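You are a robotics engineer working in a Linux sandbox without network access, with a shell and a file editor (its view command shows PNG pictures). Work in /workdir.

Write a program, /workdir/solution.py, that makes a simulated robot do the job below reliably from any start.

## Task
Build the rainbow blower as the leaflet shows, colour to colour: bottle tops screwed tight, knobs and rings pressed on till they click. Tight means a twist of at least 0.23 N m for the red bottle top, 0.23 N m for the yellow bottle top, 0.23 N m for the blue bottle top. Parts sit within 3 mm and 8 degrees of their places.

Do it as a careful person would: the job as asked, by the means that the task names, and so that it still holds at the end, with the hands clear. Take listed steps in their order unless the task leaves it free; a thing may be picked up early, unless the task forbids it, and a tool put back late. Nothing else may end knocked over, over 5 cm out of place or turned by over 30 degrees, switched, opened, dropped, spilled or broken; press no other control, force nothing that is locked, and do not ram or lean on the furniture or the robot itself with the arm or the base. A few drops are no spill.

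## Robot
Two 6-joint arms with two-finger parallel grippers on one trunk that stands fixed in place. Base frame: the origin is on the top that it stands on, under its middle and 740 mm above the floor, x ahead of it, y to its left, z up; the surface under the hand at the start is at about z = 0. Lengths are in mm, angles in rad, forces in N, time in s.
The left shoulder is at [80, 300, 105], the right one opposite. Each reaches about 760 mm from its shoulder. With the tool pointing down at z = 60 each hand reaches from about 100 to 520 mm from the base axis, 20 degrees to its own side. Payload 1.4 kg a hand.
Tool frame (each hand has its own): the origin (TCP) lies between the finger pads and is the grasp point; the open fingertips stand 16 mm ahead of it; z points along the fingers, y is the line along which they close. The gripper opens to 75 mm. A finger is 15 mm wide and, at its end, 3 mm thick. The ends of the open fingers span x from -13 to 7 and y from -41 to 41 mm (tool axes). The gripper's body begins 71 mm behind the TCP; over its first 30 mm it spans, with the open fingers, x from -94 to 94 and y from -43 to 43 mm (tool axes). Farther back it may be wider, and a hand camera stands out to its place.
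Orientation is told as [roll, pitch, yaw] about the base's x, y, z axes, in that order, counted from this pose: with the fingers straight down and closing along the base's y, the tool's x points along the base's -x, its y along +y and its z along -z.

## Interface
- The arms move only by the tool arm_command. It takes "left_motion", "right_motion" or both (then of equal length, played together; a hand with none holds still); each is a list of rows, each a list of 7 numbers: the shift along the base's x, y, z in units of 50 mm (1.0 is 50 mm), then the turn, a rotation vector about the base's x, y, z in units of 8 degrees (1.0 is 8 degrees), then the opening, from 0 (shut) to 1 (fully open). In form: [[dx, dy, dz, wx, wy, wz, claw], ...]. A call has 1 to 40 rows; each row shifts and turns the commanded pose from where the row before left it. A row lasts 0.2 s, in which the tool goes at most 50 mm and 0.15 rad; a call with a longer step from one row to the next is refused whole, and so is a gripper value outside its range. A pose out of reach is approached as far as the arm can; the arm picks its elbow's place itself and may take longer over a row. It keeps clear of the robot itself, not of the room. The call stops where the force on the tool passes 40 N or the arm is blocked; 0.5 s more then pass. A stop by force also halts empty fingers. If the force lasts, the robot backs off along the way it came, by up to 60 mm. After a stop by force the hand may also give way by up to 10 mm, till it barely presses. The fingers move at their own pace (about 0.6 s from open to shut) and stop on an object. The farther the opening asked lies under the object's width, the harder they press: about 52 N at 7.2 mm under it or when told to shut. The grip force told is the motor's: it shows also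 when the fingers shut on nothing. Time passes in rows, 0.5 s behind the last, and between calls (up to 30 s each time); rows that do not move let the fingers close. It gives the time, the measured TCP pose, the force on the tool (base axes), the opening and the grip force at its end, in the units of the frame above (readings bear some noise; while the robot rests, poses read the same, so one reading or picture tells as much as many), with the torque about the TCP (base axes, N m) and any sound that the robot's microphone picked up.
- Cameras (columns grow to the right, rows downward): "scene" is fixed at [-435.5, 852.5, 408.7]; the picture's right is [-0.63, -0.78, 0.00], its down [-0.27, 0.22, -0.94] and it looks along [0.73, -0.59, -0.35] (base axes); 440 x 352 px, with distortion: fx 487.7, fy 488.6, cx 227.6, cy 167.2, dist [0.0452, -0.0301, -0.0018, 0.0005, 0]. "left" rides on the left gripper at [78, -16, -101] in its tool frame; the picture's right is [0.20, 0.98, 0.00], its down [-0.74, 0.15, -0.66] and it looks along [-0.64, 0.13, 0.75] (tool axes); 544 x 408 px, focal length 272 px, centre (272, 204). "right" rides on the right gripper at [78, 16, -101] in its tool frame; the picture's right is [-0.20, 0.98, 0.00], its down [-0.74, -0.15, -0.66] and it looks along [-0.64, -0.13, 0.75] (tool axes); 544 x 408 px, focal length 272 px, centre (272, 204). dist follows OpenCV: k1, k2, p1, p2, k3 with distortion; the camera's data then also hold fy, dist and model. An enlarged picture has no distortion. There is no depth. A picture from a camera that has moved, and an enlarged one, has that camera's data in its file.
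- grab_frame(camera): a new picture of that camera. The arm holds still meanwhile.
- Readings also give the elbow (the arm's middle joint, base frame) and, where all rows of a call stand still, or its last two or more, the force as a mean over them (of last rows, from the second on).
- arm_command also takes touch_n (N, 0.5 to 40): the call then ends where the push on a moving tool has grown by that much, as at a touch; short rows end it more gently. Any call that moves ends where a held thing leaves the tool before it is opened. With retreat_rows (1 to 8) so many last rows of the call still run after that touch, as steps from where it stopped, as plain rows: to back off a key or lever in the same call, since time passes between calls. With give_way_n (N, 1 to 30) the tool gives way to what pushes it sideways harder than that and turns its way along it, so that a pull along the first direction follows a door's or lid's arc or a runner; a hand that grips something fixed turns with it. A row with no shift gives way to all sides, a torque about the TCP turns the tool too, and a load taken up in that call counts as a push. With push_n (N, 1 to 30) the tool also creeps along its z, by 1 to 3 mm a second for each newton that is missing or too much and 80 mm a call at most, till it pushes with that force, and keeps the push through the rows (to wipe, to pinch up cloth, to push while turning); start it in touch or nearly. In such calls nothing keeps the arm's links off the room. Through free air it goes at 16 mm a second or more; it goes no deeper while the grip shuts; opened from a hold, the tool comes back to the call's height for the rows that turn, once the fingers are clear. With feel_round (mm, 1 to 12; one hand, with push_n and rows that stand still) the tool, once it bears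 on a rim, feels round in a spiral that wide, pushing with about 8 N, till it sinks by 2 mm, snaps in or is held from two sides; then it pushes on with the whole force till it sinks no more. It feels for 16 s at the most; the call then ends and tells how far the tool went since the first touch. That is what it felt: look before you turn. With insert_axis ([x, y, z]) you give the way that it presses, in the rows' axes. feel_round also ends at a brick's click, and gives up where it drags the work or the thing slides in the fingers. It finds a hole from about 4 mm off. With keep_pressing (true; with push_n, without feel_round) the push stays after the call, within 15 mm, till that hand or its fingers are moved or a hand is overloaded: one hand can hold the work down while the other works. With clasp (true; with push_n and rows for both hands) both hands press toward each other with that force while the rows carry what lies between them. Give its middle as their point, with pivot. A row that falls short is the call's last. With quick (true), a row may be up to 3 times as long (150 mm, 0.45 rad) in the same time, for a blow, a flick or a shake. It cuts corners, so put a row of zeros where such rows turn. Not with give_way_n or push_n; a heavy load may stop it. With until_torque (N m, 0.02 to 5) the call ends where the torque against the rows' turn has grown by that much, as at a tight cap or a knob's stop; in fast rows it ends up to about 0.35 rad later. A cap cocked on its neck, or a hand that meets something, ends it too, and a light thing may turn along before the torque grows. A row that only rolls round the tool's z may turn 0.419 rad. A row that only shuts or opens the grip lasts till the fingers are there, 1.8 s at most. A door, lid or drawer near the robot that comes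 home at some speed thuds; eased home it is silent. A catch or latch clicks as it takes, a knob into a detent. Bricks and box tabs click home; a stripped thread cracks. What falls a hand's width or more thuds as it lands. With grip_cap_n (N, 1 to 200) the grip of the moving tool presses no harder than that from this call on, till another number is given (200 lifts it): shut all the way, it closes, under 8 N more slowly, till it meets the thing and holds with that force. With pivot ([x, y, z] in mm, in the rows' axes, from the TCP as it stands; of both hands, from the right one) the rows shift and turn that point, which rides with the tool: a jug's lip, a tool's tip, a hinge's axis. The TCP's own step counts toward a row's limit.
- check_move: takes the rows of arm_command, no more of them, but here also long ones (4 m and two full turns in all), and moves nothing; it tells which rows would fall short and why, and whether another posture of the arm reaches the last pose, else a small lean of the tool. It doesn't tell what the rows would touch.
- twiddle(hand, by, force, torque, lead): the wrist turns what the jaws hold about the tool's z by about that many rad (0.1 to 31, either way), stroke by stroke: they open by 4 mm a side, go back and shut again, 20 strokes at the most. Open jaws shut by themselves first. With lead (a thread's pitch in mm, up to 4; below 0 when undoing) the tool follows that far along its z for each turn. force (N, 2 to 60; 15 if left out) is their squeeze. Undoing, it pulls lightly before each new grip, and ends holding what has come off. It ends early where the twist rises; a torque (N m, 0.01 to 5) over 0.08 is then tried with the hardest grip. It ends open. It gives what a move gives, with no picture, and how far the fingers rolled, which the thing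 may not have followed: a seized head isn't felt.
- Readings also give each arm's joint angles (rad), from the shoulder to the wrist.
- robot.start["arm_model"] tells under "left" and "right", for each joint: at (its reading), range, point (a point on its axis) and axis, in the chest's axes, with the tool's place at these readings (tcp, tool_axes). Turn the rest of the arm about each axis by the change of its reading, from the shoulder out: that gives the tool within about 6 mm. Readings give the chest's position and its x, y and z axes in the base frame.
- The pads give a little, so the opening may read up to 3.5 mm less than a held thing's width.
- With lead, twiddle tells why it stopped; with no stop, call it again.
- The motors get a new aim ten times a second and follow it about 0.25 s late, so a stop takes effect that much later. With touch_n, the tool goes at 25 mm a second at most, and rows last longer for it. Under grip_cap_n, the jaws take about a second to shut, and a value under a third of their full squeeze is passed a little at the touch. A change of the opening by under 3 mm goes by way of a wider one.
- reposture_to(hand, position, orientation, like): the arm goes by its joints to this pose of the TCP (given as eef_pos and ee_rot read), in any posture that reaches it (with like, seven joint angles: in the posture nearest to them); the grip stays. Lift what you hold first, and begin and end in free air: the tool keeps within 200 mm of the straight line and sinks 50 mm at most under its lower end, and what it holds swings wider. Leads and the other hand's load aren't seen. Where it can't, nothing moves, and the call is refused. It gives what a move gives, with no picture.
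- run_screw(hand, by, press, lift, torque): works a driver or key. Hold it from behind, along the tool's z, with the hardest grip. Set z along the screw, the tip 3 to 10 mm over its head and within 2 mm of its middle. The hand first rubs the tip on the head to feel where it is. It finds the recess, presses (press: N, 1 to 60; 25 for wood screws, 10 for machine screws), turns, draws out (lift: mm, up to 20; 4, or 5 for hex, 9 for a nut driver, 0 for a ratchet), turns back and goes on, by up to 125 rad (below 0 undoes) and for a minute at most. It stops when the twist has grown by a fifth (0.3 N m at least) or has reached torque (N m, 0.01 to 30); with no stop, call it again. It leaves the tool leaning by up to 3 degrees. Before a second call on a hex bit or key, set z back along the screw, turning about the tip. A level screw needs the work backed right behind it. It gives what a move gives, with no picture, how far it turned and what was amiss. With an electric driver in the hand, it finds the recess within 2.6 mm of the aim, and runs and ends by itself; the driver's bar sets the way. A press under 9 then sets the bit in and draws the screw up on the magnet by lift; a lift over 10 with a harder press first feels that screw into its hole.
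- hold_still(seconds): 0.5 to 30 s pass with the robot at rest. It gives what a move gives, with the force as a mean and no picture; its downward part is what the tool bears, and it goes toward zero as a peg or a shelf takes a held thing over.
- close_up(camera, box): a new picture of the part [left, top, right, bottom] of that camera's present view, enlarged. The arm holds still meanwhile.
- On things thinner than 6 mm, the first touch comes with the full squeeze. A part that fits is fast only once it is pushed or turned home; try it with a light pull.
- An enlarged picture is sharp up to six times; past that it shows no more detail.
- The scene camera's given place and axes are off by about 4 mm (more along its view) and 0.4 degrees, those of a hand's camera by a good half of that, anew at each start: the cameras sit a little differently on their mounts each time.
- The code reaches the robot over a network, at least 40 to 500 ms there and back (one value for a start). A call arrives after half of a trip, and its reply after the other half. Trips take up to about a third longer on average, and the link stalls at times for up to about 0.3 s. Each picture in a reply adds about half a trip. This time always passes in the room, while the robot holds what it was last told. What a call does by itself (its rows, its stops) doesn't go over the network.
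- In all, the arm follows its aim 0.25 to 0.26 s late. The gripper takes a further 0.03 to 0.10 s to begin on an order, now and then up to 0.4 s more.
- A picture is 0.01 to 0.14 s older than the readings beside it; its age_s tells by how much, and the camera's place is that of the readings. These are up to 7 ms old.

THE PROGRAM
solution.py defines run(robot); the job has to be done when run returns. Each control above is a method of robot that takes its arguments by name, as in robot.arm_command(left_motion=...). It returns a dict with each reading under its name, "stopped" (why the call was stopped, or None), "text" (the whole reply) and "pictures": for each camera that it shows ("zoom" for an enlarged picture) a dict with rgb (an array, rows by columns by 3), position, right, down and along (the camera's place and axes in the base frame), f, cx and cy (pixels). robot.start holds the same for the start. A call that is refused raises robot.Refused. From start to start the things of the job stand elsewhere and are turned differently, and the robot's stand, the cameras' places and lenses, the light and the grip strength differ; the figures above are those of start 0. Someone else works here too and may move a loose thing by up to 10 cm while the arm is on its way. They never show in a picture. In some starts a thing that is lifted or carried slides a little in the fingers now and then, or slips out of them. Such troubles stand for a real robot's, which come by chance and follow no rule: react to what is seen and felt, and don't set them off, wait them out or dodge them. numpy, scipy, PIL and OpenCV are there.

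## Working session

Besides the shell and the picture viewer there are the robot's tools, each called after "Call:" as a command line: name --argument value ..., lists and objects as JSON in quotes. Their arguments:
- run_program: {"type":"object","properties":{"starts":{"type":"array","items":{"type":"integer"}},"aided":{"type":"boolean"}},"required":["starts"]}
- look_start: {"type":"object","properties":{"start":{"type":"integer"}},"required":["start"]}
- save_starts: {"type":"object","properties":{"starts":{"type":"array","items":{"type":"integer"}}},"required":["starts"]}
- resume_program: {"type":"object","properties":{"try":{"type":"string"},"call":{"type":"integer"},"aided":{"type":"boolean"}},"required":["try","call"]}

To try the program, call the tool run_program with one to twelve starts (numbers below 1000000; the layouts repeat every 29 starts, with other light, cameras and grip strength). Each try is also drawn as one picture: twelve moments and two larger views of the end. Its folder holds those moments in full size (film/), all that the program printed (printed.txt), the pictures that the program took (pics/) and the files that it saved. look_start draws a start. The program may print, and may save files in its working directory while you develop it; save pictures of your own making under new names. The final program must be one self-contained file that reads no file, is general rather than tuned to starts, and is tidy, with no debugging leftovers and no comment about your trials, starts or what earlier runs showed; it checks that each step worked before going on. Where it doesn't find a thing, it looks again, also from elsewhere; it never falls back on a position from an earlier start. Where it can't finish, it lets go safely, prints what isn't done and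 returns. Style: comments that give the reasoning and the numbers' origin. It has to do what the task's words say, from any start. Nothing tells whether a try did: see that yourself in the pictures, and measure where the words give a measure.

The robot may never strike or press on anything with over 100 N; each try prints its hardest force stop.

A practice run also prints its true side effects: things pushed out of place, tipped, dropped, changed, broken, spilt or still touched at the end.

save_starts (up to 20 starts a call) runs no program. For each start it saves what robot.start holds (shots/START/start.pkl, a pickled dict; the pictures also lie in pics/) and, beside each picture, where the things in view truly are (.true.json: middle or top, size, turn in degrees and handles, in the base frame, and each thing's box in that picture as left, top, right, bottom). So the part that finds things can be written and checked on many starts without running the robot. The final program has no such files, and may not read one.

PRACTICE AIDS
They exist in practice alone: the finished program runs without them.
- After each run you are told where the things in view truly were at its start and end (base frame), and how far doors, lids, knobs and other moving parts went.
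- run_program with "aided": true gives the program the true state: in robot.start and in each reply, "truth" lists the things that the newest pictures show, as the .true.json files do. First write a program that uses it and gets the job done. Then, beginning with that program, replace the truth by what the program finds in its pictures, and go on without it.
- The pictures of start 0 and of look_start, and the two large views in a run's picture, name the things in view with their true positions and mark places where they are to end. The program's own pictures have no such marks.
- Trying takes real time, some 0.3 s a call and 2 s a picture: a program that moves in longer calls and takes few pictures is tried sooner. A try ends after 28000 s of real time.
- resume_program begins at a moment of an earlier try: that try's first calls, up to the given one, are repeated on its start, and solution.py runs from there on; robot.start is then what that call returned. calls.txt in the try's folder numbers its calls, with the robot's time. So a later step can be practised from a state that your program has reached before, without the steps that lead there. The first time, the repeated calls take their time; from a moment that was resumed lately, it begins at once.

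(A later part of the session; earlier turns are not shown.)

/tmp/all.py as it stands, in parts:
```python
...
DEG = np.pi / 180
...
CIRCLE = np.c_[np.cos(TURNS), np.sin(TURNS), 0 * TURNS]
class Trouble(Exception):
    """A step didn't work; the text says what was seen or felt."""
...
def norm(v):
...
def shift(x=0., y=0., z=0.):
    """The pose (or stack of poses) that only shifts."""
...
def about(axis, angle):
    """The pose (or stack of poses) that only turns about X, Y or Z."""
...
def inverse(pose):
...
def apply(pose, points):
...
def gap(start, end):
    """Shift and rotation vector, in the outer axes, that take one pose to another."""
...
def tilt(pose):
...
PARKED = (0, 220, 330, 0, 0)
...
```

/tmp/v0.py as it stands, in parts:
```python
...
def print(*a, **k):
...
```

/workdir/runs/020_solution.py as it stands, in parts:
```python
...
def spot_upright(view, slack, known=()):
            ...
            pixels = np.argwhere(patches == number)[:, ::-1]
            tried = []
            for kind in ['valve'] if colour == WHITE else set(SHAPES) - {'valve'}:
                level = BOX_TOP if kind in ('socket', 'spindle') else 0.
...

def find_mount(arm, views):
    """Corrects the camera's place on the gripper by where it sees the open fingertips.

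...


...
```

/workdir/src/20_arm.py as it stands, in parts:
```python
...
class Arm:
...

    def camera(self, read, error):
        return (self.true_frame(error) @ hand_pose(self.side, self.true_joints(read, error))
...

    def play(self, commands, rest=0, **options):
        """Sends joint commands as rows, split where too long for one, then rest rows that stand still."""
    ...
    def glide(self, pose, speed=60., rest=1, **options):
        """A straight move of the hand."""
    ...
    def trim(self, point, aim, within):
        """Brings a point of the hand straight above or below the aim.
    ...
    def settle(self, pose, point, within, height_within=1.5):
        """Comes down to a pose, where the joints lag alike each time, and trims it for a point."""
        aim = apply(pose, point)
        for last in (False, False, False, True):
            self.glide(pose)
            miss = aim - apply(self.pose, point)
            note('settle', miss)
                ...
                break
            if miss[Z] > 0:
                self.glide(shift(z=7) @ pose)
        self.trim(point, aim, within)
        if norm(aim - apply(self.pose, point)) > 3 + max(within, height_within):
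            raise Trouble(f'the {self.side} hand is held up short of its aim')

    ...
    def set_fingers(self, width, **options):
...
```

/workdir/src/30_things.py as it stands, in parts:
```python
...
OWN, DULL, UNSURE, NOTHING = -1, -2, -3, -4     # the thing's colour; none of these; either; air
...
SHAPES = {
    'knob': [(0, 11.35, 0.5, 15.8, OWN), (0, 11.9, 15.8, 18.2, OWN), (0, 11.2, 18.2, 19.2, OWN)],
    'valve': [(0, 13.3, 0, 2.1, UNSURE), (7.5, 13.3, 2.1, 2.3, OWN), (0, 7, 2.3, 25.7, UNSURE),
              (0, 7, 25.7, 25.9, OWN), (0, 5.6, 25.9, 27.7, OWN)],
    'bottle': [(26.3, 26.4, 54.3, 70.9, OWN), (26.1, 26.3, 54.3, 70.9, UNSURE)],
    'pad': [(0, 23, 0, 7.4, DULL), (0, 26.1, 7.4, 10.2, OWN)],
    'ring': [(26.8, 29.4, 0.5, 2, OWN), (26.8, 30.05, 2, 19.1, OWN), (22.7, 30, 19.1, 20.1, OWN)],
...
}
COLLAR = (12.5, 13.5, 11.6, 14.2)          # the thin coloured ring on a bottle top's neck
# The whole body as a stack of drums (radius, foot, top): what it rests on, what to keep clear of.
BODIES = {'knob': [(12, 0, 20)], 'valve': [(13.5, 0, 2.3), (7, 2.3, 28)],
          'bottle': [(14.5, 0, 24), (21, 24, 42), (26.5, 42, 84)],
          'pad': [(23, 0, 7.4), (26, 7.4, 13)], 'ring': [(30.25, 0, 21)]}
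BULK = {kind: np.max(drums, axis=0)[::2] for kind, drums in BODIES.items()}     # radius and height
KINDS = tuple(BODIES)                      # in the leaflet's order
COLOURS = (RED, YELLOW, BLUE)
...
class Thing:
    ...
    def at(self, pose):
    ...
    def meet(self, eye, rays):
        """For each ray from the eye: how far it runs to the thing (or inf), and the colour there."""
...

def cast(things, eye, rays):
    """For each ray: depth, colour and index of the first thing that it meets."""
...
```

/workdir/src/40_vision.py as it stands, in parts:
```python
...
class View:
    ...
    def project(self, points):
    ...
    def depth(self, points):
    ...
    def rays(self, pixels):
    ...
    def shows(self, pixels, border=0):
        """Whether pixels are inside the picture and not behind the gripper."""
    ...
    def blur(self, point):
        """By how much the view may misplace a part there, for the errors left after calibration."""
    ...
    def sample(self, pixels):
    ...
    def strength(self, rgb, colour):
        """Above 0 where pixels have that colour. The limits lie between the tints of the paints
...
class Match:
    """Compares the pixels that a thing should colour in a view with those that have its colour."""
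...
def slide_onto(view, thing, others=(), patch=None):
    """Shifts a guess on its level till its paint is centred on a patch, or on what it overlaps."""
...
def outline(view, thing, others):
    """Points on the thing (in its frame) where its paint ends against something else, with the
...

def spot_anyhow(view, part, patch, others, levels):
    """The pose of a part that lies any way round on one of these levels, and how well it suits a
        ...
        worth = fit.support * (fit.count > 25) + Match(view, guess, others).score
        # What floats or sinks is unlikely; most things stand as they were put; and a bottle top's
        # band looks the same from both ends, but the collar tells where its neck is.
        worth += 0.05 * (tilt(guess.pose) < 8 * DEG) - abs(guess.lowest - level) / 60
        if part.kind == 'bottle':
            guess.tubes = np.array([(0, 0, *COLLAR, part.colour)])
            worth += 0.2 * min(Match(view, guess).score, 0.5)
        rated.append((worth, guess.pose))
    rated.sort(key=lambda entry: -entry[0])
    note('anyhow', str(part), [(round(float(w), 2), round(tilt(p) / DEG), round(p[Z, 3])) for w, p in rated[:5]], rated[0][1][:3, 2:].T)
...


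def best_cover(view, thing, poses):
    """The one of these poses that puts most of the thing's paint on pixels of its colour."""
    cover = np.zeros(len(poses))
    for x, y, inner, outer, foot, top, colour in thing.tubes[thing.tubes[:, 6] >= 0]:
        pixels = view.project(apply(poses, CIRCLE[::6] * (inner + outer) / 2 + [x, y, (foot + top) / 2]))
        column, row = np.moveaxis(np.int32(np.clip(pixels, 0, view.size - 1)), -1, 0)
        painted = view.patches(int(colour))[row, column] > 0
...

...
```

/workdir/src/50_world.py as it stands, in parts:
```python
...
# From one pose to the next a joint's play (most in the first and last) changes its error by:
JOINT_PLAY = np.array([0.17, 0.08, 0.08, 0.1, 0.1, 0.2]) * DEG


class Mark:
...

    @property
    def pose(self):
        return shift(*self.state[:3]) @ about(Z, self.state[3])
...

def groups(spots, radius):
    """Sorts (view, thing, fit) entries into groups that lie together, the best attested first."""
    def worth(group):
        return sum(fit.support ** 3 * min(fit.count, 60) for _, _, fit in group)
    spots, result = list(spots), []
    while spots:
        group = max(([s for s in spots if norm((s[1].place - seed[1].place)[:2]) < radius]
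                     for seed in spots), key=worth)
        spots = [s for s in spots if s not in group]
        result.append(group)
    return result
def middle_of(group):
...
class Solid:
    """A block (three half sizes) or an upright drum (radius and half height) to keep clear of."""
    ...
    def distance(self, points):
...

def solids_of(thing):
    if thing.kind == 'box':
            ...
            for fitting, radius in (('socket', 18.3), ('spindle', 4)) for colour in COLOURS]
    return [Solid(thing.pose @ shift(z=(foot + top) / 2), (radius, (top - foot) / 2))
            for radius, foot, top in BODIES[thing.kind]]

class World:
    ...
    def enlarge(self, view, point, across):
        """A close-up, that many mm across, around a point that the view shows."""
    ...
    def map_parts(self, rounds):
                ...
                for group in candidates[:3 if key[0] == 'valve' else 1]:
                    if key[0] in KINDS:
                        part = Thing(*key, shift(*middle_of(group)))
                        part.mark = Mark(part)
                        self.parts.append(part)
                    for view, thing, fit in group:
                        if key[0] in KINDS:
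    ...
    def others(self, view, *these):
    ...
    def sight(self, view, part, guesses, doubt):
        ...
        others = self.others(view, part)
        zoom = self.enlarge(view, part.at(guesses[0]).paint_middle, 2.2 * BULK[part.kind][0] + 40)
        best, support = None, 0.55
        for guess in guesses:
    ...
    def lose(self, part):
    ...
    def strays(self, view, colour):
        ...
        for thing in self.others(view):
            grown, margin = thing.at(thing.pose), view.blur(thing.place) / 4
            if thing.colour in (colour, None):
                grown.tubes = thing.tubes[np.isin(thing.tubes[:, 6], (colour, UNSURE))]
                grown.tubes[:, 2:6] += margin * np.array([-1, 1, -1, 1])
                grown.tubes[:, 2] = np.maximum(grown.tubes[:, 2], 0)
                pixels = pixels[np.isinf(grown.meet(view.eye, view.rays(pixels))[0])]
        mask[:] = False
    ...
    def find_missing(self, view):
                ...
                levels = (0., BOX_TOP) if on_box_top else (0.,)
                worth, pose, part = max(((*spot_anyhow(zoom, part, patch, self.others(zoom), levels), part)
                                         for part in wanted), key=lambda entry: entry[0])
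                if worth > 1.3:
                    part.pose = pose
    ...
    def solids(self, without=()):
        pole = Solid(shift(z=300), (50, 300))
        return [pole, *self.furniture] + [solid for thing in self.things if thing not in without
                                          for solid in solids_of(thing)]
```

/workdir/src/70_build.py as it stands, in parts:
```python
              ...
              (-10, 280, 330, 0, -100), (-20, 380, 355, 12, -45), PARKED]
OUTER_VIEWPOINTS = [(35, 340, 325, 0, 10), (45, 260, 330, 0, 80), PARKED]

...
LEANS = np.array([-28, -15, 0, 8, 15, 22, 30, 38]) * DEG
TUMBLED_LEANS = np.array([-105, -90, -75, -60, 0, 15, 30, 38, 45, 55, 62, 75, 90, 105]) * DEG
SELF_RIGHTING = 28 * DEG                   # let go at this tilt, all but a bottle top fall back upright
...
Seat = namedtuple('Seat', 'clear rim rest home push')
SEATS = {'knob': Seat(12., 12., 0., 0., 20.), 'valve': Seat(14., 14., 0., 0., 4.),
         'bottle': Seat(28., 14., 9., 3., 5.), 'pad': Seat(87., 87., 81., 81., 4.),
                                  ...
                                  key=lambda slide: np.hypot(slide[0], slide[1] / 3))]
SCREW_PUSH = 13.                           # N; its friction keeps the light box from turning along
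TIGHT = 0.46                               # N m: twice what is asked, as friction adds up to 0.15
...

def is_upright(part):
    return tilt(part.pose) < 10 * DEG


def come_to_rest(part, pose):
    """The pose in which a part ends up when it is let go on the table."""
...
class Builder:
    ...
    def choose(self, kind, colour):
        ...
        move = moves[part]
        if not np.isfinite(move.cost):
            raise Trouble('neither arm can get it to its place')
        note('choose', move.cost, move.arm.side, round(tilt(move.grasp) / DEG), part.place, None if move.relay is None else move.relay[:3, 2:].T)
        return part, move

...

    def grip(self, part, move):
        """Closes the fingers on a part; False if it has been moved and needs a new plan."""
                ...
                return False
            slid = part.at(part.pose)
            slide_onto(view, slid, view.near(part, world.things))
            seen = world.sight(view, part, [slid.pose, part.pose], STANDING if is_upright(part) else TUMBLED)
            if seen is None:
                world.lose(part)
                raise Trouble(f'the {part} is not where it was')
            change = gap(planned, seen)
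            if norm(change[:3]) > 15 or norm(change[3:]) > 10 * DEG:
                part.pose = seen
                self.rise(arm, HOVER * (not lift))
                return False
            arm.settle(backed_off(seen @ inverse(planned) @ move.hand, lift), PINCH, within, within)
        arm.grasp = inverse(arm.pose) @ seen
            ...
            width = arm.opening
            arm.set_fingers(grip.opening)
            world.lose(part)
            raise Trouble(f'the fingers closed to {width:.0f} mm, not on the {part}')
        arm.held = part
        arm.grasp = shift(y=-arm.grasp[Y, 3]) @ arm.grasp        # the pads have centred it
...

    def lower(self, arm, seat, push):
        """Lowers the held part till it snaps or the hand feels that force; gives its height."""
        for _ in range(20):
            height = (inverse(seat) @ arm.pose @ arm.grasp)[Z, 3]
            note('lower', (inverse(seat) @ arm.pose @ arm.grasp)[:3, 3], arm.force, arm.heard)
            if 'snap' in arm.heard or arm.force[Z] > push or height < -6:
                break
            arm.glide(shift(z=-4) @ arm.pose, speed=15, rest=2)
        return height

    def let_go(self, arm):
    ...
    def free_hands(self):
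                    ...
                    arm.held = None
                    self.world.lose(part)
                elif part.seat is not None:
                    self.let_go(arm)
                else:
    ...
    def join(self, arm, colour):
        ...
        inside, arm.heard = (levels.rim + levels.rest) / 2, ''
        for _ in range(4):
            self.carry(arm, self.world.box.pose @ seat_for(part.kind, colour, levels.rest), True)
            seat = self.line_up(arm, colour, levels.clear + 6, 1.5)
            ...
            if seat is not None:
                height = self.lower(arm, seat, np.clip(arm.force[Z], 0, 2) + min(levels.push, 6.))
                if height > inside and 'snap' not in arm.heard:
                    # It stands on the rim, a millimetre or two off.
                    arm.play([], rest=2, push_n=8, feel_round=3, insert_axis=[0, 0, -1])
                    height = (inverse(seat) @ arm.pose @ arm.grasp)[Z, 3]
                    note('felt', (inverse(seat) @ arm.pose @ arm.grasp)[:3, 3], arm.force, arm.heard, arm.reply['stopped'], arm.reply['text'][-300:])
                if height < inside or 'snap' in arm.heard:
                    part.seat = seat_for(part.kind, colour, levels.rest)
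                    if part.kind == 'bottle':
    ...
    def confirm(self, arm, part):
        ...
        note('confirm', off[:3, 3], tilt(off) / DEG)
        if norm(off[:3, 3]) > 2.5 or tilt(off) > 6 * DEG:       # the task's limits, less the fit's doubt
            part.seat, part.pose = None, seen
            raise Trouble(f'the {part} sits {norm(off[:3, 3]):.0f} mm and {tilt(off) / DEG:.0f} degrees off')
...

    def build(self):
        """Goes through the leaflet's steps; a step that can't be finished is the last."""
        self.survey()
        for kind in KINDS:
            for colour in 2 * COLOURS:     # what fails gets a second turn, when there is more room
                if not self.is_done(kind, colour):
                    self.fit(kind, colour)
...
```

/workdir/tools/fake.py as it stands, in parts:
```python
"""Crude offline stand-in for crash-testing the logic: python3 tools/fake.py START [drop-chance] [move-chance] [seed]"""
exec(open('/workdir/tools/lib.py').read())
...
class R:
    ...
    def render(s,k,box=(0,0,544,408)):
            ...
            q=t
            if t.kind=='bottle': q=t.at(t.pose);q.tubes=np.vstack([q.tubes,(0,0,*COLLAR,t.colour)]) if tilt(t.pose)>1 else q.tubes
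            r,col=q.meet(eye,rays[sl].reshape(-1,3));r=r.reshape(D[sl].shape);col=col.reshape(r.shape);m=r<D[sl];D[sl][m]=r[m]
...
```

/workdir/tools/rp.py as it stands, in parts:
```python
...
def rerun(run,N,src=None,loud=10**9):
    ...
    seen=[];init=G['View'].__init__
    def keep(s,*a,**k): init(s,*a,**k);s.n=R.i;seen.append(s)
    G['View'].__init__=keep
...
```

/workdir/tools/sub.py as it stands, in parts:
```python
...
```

```bash
cd /workdir && cp -r src /tmp/src_020 && cat > /tmp/e1.py <<'EOF'
exec(open('/workdir/tools/sub.py').read())
sub('src/30_things.py',
"""(0, 26.1, 7.4, 10.2, OWN)],""","""(0, 26.1, 7.4, 10.2, OWN), (0, 25.5, 10.2, 12, OWN)],""",
"""COLLAR = (12.5, 13.5, 11.6, 14.2)          # the thin coloured ring on a bottle top's neck
""","""COLLAR = CIRCLE * 13 + [0, 0, 13]          # the thin coloured ring on a bottle top's neck
END_FOR_END = shift(z=sum(SHAPES['bottle'][0][2:4])) @ about(Y, np.pi)      # its band stays in place
""")
sub('src/20_arm.py',
'''        aim = apply(pose, point)
        for last in (False, False, False, True):
            self.glide(pose)
''','''        aim, high = apply(pose, point), 0.
        for last in (False, False, False, True):
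            self.glide(shift(z=high) @ pose)
''',
'''            if miss[Z] > 0:
                self.glide(shift(z=7) @ pose)
        self.trim(point, aim, within)
        if norm(aim - apply(self.pose, point)) > 3 + max(within, height_within):
''','''            high = max(0., high + 0.6 * miss[Z])        # it tends to overshoot alike the next time
            if miss[Z] > 0:
                self.glide(shift(z=7 + high) @ pose)
            elif not last and abs(miss[Z]) > 12 and norm(self.pose[:3, 3] - before) < 1:
                break
        self.trim(point, aim, within)
        miss = aim - apply(self.pose, point)
        if norm(miss[:2]) > 3 + within or abs(miss[Z]) > 7:
''')
sub('src/20_arm.py','''            elif not last and abs(miss[Z]) > 12 and norm(self.pose[:3, 3] - before) < 1:
                break
''','')
sub('src/40_vision.py',
'''def spot_anyhow(view, part, patch, others, levels):''','''def collar_share(view, bottle):
    """How much of a bottle top's collar shows in its colour, clear of the band."""
    near = 1.3 * np.mgrid[-2:3, -2:3].reshape(2, -1).T * view.focal / view.depth(bottle.place)
    pixels = (view.project(apply(bottle.pose, COLLAR))[:, None] + near).reshape(-1, 2)
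    band = bottle.grown(1.5).meet(view.eye, view.rays(pixels))[0]
    painted = view.strength(view.sample(pixels[None])[0], bottle.colour) > 0
    return (painted & view.shows(pixels) & np.isinf(band)).reshape(len(COLLAR), -1).any(1).mean()


def likelihood(view, part, level):
    """What speaks for or against a pose, besides the fit of its outline."""
    worth = 0.05 * is_upright(part) - abs(part.lowest - level) / 60      # few things float or sink
    if part.kind == 'bottle':
        # The band looks the same from both ends. A bottle top that lies freely has its neck down,
        # 79 degrees from upright; any pose past that needs the collar as a witness.
        collar = min(collar_share(view, part) / 0.25, 1)
        worth += 0.2 * collar - 0.7 * (1 - collar) * (tilt(part.pose) > 84 * DEG)
    return worth


def spot_anyhow(view, part, patch, others, levels):''',
'''        # What floats or sinks is unlikely; most things stand as they were put; and a bottle top's
        # band looks the same from both ends, but the collar tells where its neck is.
        worth += 0.05 * (tilt(guess.pose) < 8 * DEG) - abs(guess.lowest - level) / 60
        if part.kind == 'bottle':
            guess.tubes = np.array([(0, 0, *COLLAR, part.colour)])
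            worth += 0.2 * min(Match(view, guess).score, 0.5)
        rated.append((worth, guess.pose))
''','''        for seen in [guess] + [part.at(guess.pose @ END_FOR_END)] * (part.kind == 'bottle'):
            # One view tells distance poorly, so a small gap to the level is closed along the ray.
            ray, sunk = seen.middle - view.eye, (level - seen.lowest) * (abs(level - seen.lowest) < 12)
            rated.append((worth + likelihood(view, seen, level), shift(*ray * sunk / ray[Z]) @ seen.pose))
''',
'''    """The one of these poses that puts most of the thing's paint on pixels of its colour."""
    cover = np.zeros(len(poses))
    for x, y, inner, outer, foot, top, colour in thing.tubes[thing.tubes[:, 6] >= 0]:
        pixels = view.project(apply(poses, CIRCLE[::6] * (inner + outer) / 2 + [x, y, (foot + top) / 2]))
''','''    """The first of these poses that puts most of the thing's painted rims on their colour."""
    cover = np.zeros(len(poses))
    for x, y, inner, outer, foot, top, colour in thing.tubes[thing.tubes[:, 6] >= 0]:
        rim = CIRCLE[::3] * max(outer - 1.5, (inner + outer) / 2) + [x, y, 0]
        rim[::2, Z], rim[1::2, Z] = foot + 0.1 * (top - foot), top - 0.1 * (top - foot)
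        pixels = view.project(apply(poses, rim))
''')
sub('src/30_things.py',
'''    @property
    def place(self):''','''    def grown(self, margin):
        """Its painted tubes alone, thickened by that much all round."""
        thing = self.at(self.pose)
        thing.tubes = self.tubes[self.tubes[:, 6] != DULL] + margin * np.array([0, 0, -1, 1, -1, 1, 0])
        thing.tubes[:, 2] = np.maximum(thing.tubes[:, 2], 0)
        return thing

    @property
    def place(self):''',
'''def cast(things, eye, rays):''','''def is_upright(part):
    return tilt(part.pose) < 10 * DEG


def cast(things, eye, rays):''')
sub('src/50_world.py',
'''def groups(spots, radius):
    """Sorts (view, thing, fit) entries into groups that lie together, the best attested first."""
    def worth(group):
        return sum(fit.support ** 3 * min(fit.count, 60) for _, _, fit in group)
''','''def worth(group):
    """How well (view, thing, fit) entries attest a thing: one clear sighting gives 40 to 60."""
    return sum(fit.support ** 3 * min(fit.count, 60) for _, _, fit in group)


def groups(spots, radius):
    """Sorts such entries into groups that lie together, the best attested first."""
''',
'''                    if key[0] in KINDS:
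                        part = Thing(*key, shift(*middle_of(group)))
''','''                    if key[0] in KINDS:
                        if worth(group) < 25:      # the sliver of a larger part can pass for a small one
                            break
                        part = Thing(*key, shift(*middle_of(group)))
''',
'''            grown, margin = thing.at(thing.pose), view.blur(thing.place) / 4
            if thing.colour in (colour, None):
                grown.tubes = thing.tubes[np.isin(thing.tubes[:, 6], (colour, UNSURE))]
                grown.tubes[:, 2:6] += margin * np.array([-1, 1, -1, 1])
                grown.tubes[:, 2] = np.maximum(grown.tubes[:, 2], 0)
                pixels''','''            if thing.colour in (colour, None):
                grown = thing.grown(view.blur(thing.place) / 4)
                pixels''',
'''                worth, pose, part = max(((*spot_anyhow(zoom, part, patch, self.others(zoom), levels), part)
                                         for part in wanted), key=lambda entry: entry[0])
                if worth > 1.3:''','''                score, pose, part = max(((*spot_anyhow(zoom, part, patch, self.others(zoom), levels), part)
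                                         for part in wanted), key=lambda entry: entry[0])
                if score > 1.3:''',
'''        zoom = self.enlarge(view, part.at(guesses[0]).paint_middle, 2.2 * BULK[part.kind][0] + 40)
''','''        first = part.at(guesses[0]).paint_middle
        zoom = self.enlarge(view, (first + part.paint_middle) / 2,
                            2.2 * BULK[part.kind][0] + 40 + norm(first - part.paint_middle))
''',
'''        pole = Solid(shift(z=300), (50, 300))
        return [pole, *self.furniture] + [solid for thing in self.things if thing not in without
                                          for solid in solids_of(thing)]''',
'''        return drums(np.eye(4), TRUNK) + self.furniture + [
            solid for thing in self.things if thing not in without for solid in solids_of(thing)]''',
'''def solids_of(thing):''','''def drums(pose, stack):
    return [Solid(pose @ shift(z=(foot + top) / 2), (radius, (top - foot) / 2)) for radius, foot, top in stack]


def solids_of(thing):''',
'''    return [Solid(thing.pose @ shift(z=(foot + top) / 2), (radius, (top - foot) / 2))
            for radius, foot, top in BODIES[thing.kind]]''','''    return drums(thing.pose, BODIES[thing.kind])''',
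'''JOINT_PLAY = np.array([0.17, 0.08, 0.08, 0.1, 0.1, 0.2]) * DEG
''','''JOINT_PLAY = np.array([0.17, 0.08, 0.08, 0.1, 0.1, 0.2]) * DEG
TRUNK = [(49, 0, 60), (35, 60, 110), (23, 110, 700)]       # the robot's column, as drums
''')
sub('src/70_build.py',
'''(45, 260, 330, 0, 80), PARKED]''','''(45, 260, 330, 0, 80), (80, 230, 330, 0, -105), PARKED]''',
'''def is_upright(part):
    return tilt(part.pose) < 10 * DEG


''','',
"np.array([-105, -90, -75, -60, 0, 15, 30, 38, 45, 55, 62, 75, 90, 105])","np.array([-150, -105, -90, -75, -60, 0, 15, 30, 38, 45, 55, 62, 75, 90, 105, 135, 150])",
"Seat(12., 12., 0., 0., 20.)","Seat(14., 14., 0., 0., 20.)",
'''SCREW_PUSH = 13.''','''# Shifts by which a part may seem to stand beside its mapped place, the least first.
NEARBY = shift(*np.array(sorted(np.mgrid[-24:25:2, -24:25:2].reshape(2, -1).T, key=norm)).T)
SCREW_PUSH = 13.''',
'''            slid = part.at(part.pose)
            slide_onto(view, slid, view.near(part, world.things))
            seen = world.sight(view, part, [slid.pose, part.pose], STANDING if is_upright(part) else TUMBLED)
            if seen is None:
                world.lose(part)
                raise Trouble(f'the {part} is not where it was')
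            change = gap(planned, seen)
            if norm(change[:3]) > 15 or norm(change[3:]) > 10 * DEG:
                part.pose = seen
                self.rise(arm, HOVER * (not lift))
                return False
''','''            guesses = [best_cover(view, part, NEARBY @ part.pose), part.pose]
            seen = world.sight(view, part, guesses, STANDING if is_upright(part) else TUMBLED)
            if seen is None:
                self.abandon(arm, part, f'the {part} is not where it was')
            change = gap(planned, seen)
            if part.seat is None:          # the map keeps its height, which the arm reads less well
                part.pose = shift(*seen[:2, 3], part.place[Z]) if is_upright(part.at(seen)) else seen
            if norm(change[:3]) > 15 or norm(change[3:]) > 10 * DEG:
                self.rise(arm, HOVER * (not lift))
                return False
''',
'''            arm.set_fingers(grip.opening)
            world.lose(part)
            raise Trouble(f'the fingers closed to {width:.0f} mm, not on the {part}')
''','''            arm.set_fingers(grip.opening)
            self.abandon(arm, part, f'the fingers closed to {width:.0f} mm, not on the {part}')
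''',
'''    def grip(self, part, move):''','''    def abandon(self, arm, part, why):
        """Has a part looked for anew. It may still stand between the fingers, so they rise first."""
        self.world.lose(part)
        self.rise(arm, HOVER + 15)
        raise Trouble(why)

    def grip(self, part, move):''',
'''            self.world.lose(part)
            raise Trouble(f'the {part} is not seen in its place')
''','''            self.abandon(arm, part, f'the {part} is not seen in its place')
''',
'''        if norm(off[:3, 3]) > 2.5 or tilt(off) > 6 * DEG:       # the task's limits, less the fit's doubt
''','''        if norm(off[:3, 3]) > 3 or tilt(off) > 6 * DEG:
''',
'''    def lower(self, arm, seat, push):
        """Lowers the held part till it snaps or the hand feels that force; gives its height."""
        for _ in range(20):
            height = (inverse(seat) @ arm.pose @ arm.grasp)[Z, 3]
            note('lower', (inverse(seat) @ arm.pose @ arm.grasp)[:3, 3], arm.force, arm.heard)
            if 'snap' in arm.heard or arm.force[Z] > push or height < -6:
                break
            arm.glide(shift(z=-4) @ arm.pose, speed=15, rest=2)
        return height
''','''    def lower(self, arm, seat, push, rim=np.inf):
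        """Lowers the held part till it snaps or the hand feels that force.

        The soft arm drags a part sideways that stands on a rim; above that height this ends it too."""
        for _ in range(20):
            place = arm.held_over(seat)
            note('lower', place, arm.force, arm.heard)
            if 'snap' in arm.heard or arm.force[Z] > push or place[Z] < -6:
                break
            if place[Z] > rim and norm(place[:2]) > 3:
                break
            arm.glide(shift(z=-4) @ arm.pose, speed=15, rest=2)
''',
'''        for _ in range(4):
            self.carry(arm, self.world.box.pose @ seat_for(part.kind, colour, levels.rest), True)''',
'''        for again in range(4):
            self.carry(arm, self.world.box.pose @ seat_for(part.kind, colour, levels.rest), True)''',
'''                height = self.lower(arm, seat, np.clip(arm.force[Z], 0, 2) + min(levels.push, 6.))
                if height > inside and 'snap' not in arm.heard:
                    # It stands on the rim, a millimetre or two off.
                    arm.play([], rest=2, push_n=8, feel_round=3, insert_axis=[0, 0, -1])
                    height = (inverse(seat) @ arm.pose @ arm.grasp)[Z, 3]
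                    note('felt', (inverse(seat) @ arm.pose @ arm.grasp)[:3, 3], arm.force, arm.heard, arm.reply['stopped'], arm.reply['text'][-300:])
                if height < inside or 'snap' in arm.heard:
''','''                if not again:
                    self.lower(arm, seat, np.clip(arm.force[Z], 0, 2) + min(levels.push, 6.), inside)
                place = arm.held_over(seat)
                if place[Z] > inside and norm(place[:2]) < 3.6 and 'snap' not in arm.heard:
                    # It is a millimetre or two off; the spiral finds a hole from 4 mm.
                    arm.play([], rest=2, push_n=8, feel_round=3 + (again > 1), insert_axis=[0, 0, -1])
                    place = arm.held_over(seat)
                    note('felt', place, arm.force, arm.heard, (arm.reply['stopped'] or '')[25:70])
                if (place[Z] < inside and norm(place[:2]) < 8) or 'snap' in arm.heard:
''',
'''        if not np.isfinite(move.cost):
            raise Trouble('neither arm can get it to its place')
''','''        if not np.isfinite(move.cost):
            self.world.lose(part)          # a new look may put it right, or show that it isn't there
            raise Trouble('neither arm can get it to its place')
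''',
'''            for colour in 2 * COLOURS:     # what fails gets a second turn, when there is more room
''','''            for colour in 2 * self.order(kind):     # what fails gets a second turn, with more room
''',
'''    def build(self):''','''    def order(self, kind):
        """The colours of a step, the part nearest to the box first: the others would hem it in."""
        block = solids_of(self.world.box)[0]
        away = {part.colour: block.distance(part.middle) for part in self.world.parts if part.kind == kind}
        return sorted(COLOURS, key=lambda colour: away.get(colour, 0))

    def build(self):''',
'''        self.survey()
        for kind''','''        self.survey()
        self.search()
        for kind''')
sub('src/20_arm.py','''    def camera(self, read, error):''','''    def held_over(self, seat):
        """The place of the held part's foot in a seat's frame."""
        return (inverse(seat) @ self.pose @ self.grasp)[:3, 3]

    def camera(self, read, error):''')
sub('tools/fake.py',"np.vstack([q.tubes,(0,0,*COLLAR,t.colour)])","np.vstack([q.tubes,(0,0,12.5,13.5,11.6,14.2,t.colour)])")
EOF
python3 /tmp/e1.py && cat > /tmp/d8.py <<'EOF'
exec(open('/workdir/tools/sights.py').read())
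import time
out={}
for rn,r,v,z,o in sights(None,lambda r:not r['held'] and not r['seated'] and r['best'] is not None):
    t=Thing(r['kind'],r['colour'],r['best']);rng=np.random.default_rng(r['n'])
    p=shift(*rng.uniform(-14,14,2))@r['best'];t0=time.time()
    g=best_cover(v,t,NEARBY@p);s=t.at(p);slide_onto(v,s,v.near(s,o))
    out.setdefault(r['kind'],[]).append((norm((g-r['best'])[:2,3]),norm((s.pose-r['best'])[:2,3]),time.time()-t0))
for k,a in out.items(): a=np.array(a);print(k,len(a),'cover',np.sort(a[:,0])[-6:],np.median(a[:,0]).round(1),'slide',np.sort(a[:,1])[-6:],np.median(a[:,1]).round(1),a[:,2].mean())
EOF
timeout 300 python3 /tmp/d8.py
```

```text
knob 45 cover [ 2.11  2.48  2.74  3.41  7.15 28.99] 1.4 slide [0.52 0.58 0.69 1.1  1.3  2.12] 0.2 0.01664216783311632
valve 47 cover [ 2.22  2.34  2.43  2.6   2.81 20.88] 1.2 slide [1.59 1.96 2.1  2.33 2.64 6.14] 0.7 0.02059656508425449
bottle 52 cover [3.18 3.2  3.25 3.95 4.33 7.09] 1.6 slide [21.83 34.46 42.74 42.87 49.58 59.38] 2.2 0.015627893117757943
pad 31 cover [1.52 1.52 1.55 1.57 1.79 3.47] 0.8 slide [1.21 1.32 1.6  1.63 2.02 3.19] 0.7 0.012373878109839654
ring 30 cover [2.07 2.07 2.17 2.29 2.44 2.49] 1.3 slide [0.53 0.56 0.6  0.64 0.99 1.34] 0.3 0.011600438753763835
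```

```bash
cd /workdir && cat > /tmp/e1.py <<'EOF'
exec(open('/workdir/tools/sub.py').read())
sub('src/70_build.py',
'''            guesses = [best_cover(view, part, NEARBY @ part.pose), part.pose]
            seen = world.sight(view, part, guesses, STANDING if is_upright(part) else TUMBLED)
''','''            guesses = guesses_near(view, part, view.near(part, world.things))
            seen = world.sight(view, part, guesses, STANDING if is_upright(part) else TUMBLED)
''',
'''# Shifts by which a part may seem to stand beside its mapped place, the least first.
NEARBY = shift(*np.array(sorted(np.mgrid[-24:25:2, -24:25:2].reshape(2, -1).T, key=norm)).T)
''','')
sub('src/40_vision.py','''def find_mount(arm, views):''','''def guesses_near(view, part, others):
    """Poses to try for a part that may show up to 24 mm beside its mapped place, the best first."""
    nearby = shift(*np.array(sorted(np.mgrid[-24:25:2, -24:25:2].reshape(2, -1).T, key=norm)).T)
    guesses = [part.at(part.pose), part.at(best_cover(view, part, nearby @ part.pose)), part]
    slide_onto(view, guesses[0], others)
    return [guess.pose for guess in sorted(guesses, key=lambda guess: -Match(view, guess, others).score)]


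def find_mount(arm, views):''')
EOF
python3 /tmp/e1.py && cat > /tmp/d8.py <<'EOF'
exec(open('/workdir/tools/sights.py').read())
out={}
for rn,r,v,z,o in sights(None,lambda r:not r['held'] and not r['seated'] and r['best'] is not None):
    rng=np.random.default_rng(r['n']);t=Thing(r['kind'],r['colour'],shift(*rng.uniform(-14,14,2))@r['best'])
    g=guesses_near(v,t,v.near(t,o))[0]
    out.setdefault(r['kind'],[]).append(norm((g-r['best'])[:2,3]))
for k,a in out.items(): print(k,len(a),np.sort(a)[-6:],np.median(a).round(1))
EOF
timeout 200 python3 /tmp/d8.py
cat > /tmp/d9.py <<'EOF'
# save the arguments of every spot_anyhow call of the logged runs
exec(open('/workdir/tools/rp.py').read())
import sys,io,contextlib
rn,N=sys.argv[1],int(sys.argv[2])
text=open('/workdir/runs/020_solution.py').read()
text=text.replace("""    tried = []
    for level in levels:""","""    REC.append(dict(n=view.n, kind=part.kind, colour=part.colour, patch=patch, levels=levels, others=[(o.kind, o.colour, o.pose) for o in others], view={k: v for k, v in view.__dict__.items() if k not in ('arm', 'rgb', 'blobs', 'sightings', 'hand')}))
    tried = []
    for level in levels:""")
open('/tmp/v%s.py'%rn,'w').write(text);REC=[]
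with contextlib.redirect_stdout(io.StringIO()): B=rerun(rn,N,'/tmp/v%s.py'%rn)
pickle.dump(REC,open(f'/workdir/runs/{rn}/anyhow.pkl','wb'))
EOF
sed -i 's/s.n=R.i;seen.append(s)/s.n=R.i;seen.append(s);del seen[:-40]/' tools/rp.py
( for a in "020_start0 352" "020_start4 519" "020_start15 61"; do timeout 170 python3 /tmp/d9.py $a; done & for a in "020_start6 438" "020_start8 347" "020_start12 166"; do timeout 170 python3 /tmp/d9.py $a; done; wait ); ls runs/*/anyhow.pkl
```

```text
knob 45 [0.52 0.58 0.69 1.1  1.3  2.12] 0.2
valve 47 [1.08 1.16 1.28 1.43 1.47 6.14] 0.6
bottle 52 [2.45 2.51 2.52 2.89 3.95 4.33] 1.2
pad 31 [1.13 1.18 1.32 1.63 2.02 3.47] 0.7
ring 30 [0.56 0.6  0.64 0.77 0.99 1.34] 0.3
runs/020_start0/anyhow.pkl
runs/020_start12/anyhow.pkl
runs/020_start15/anyhow.pkl
runs/020_start4/anyhow.pkl
runs/020_start6/anyhow.pkl
runs/020_start8/anyhow.pkl
```

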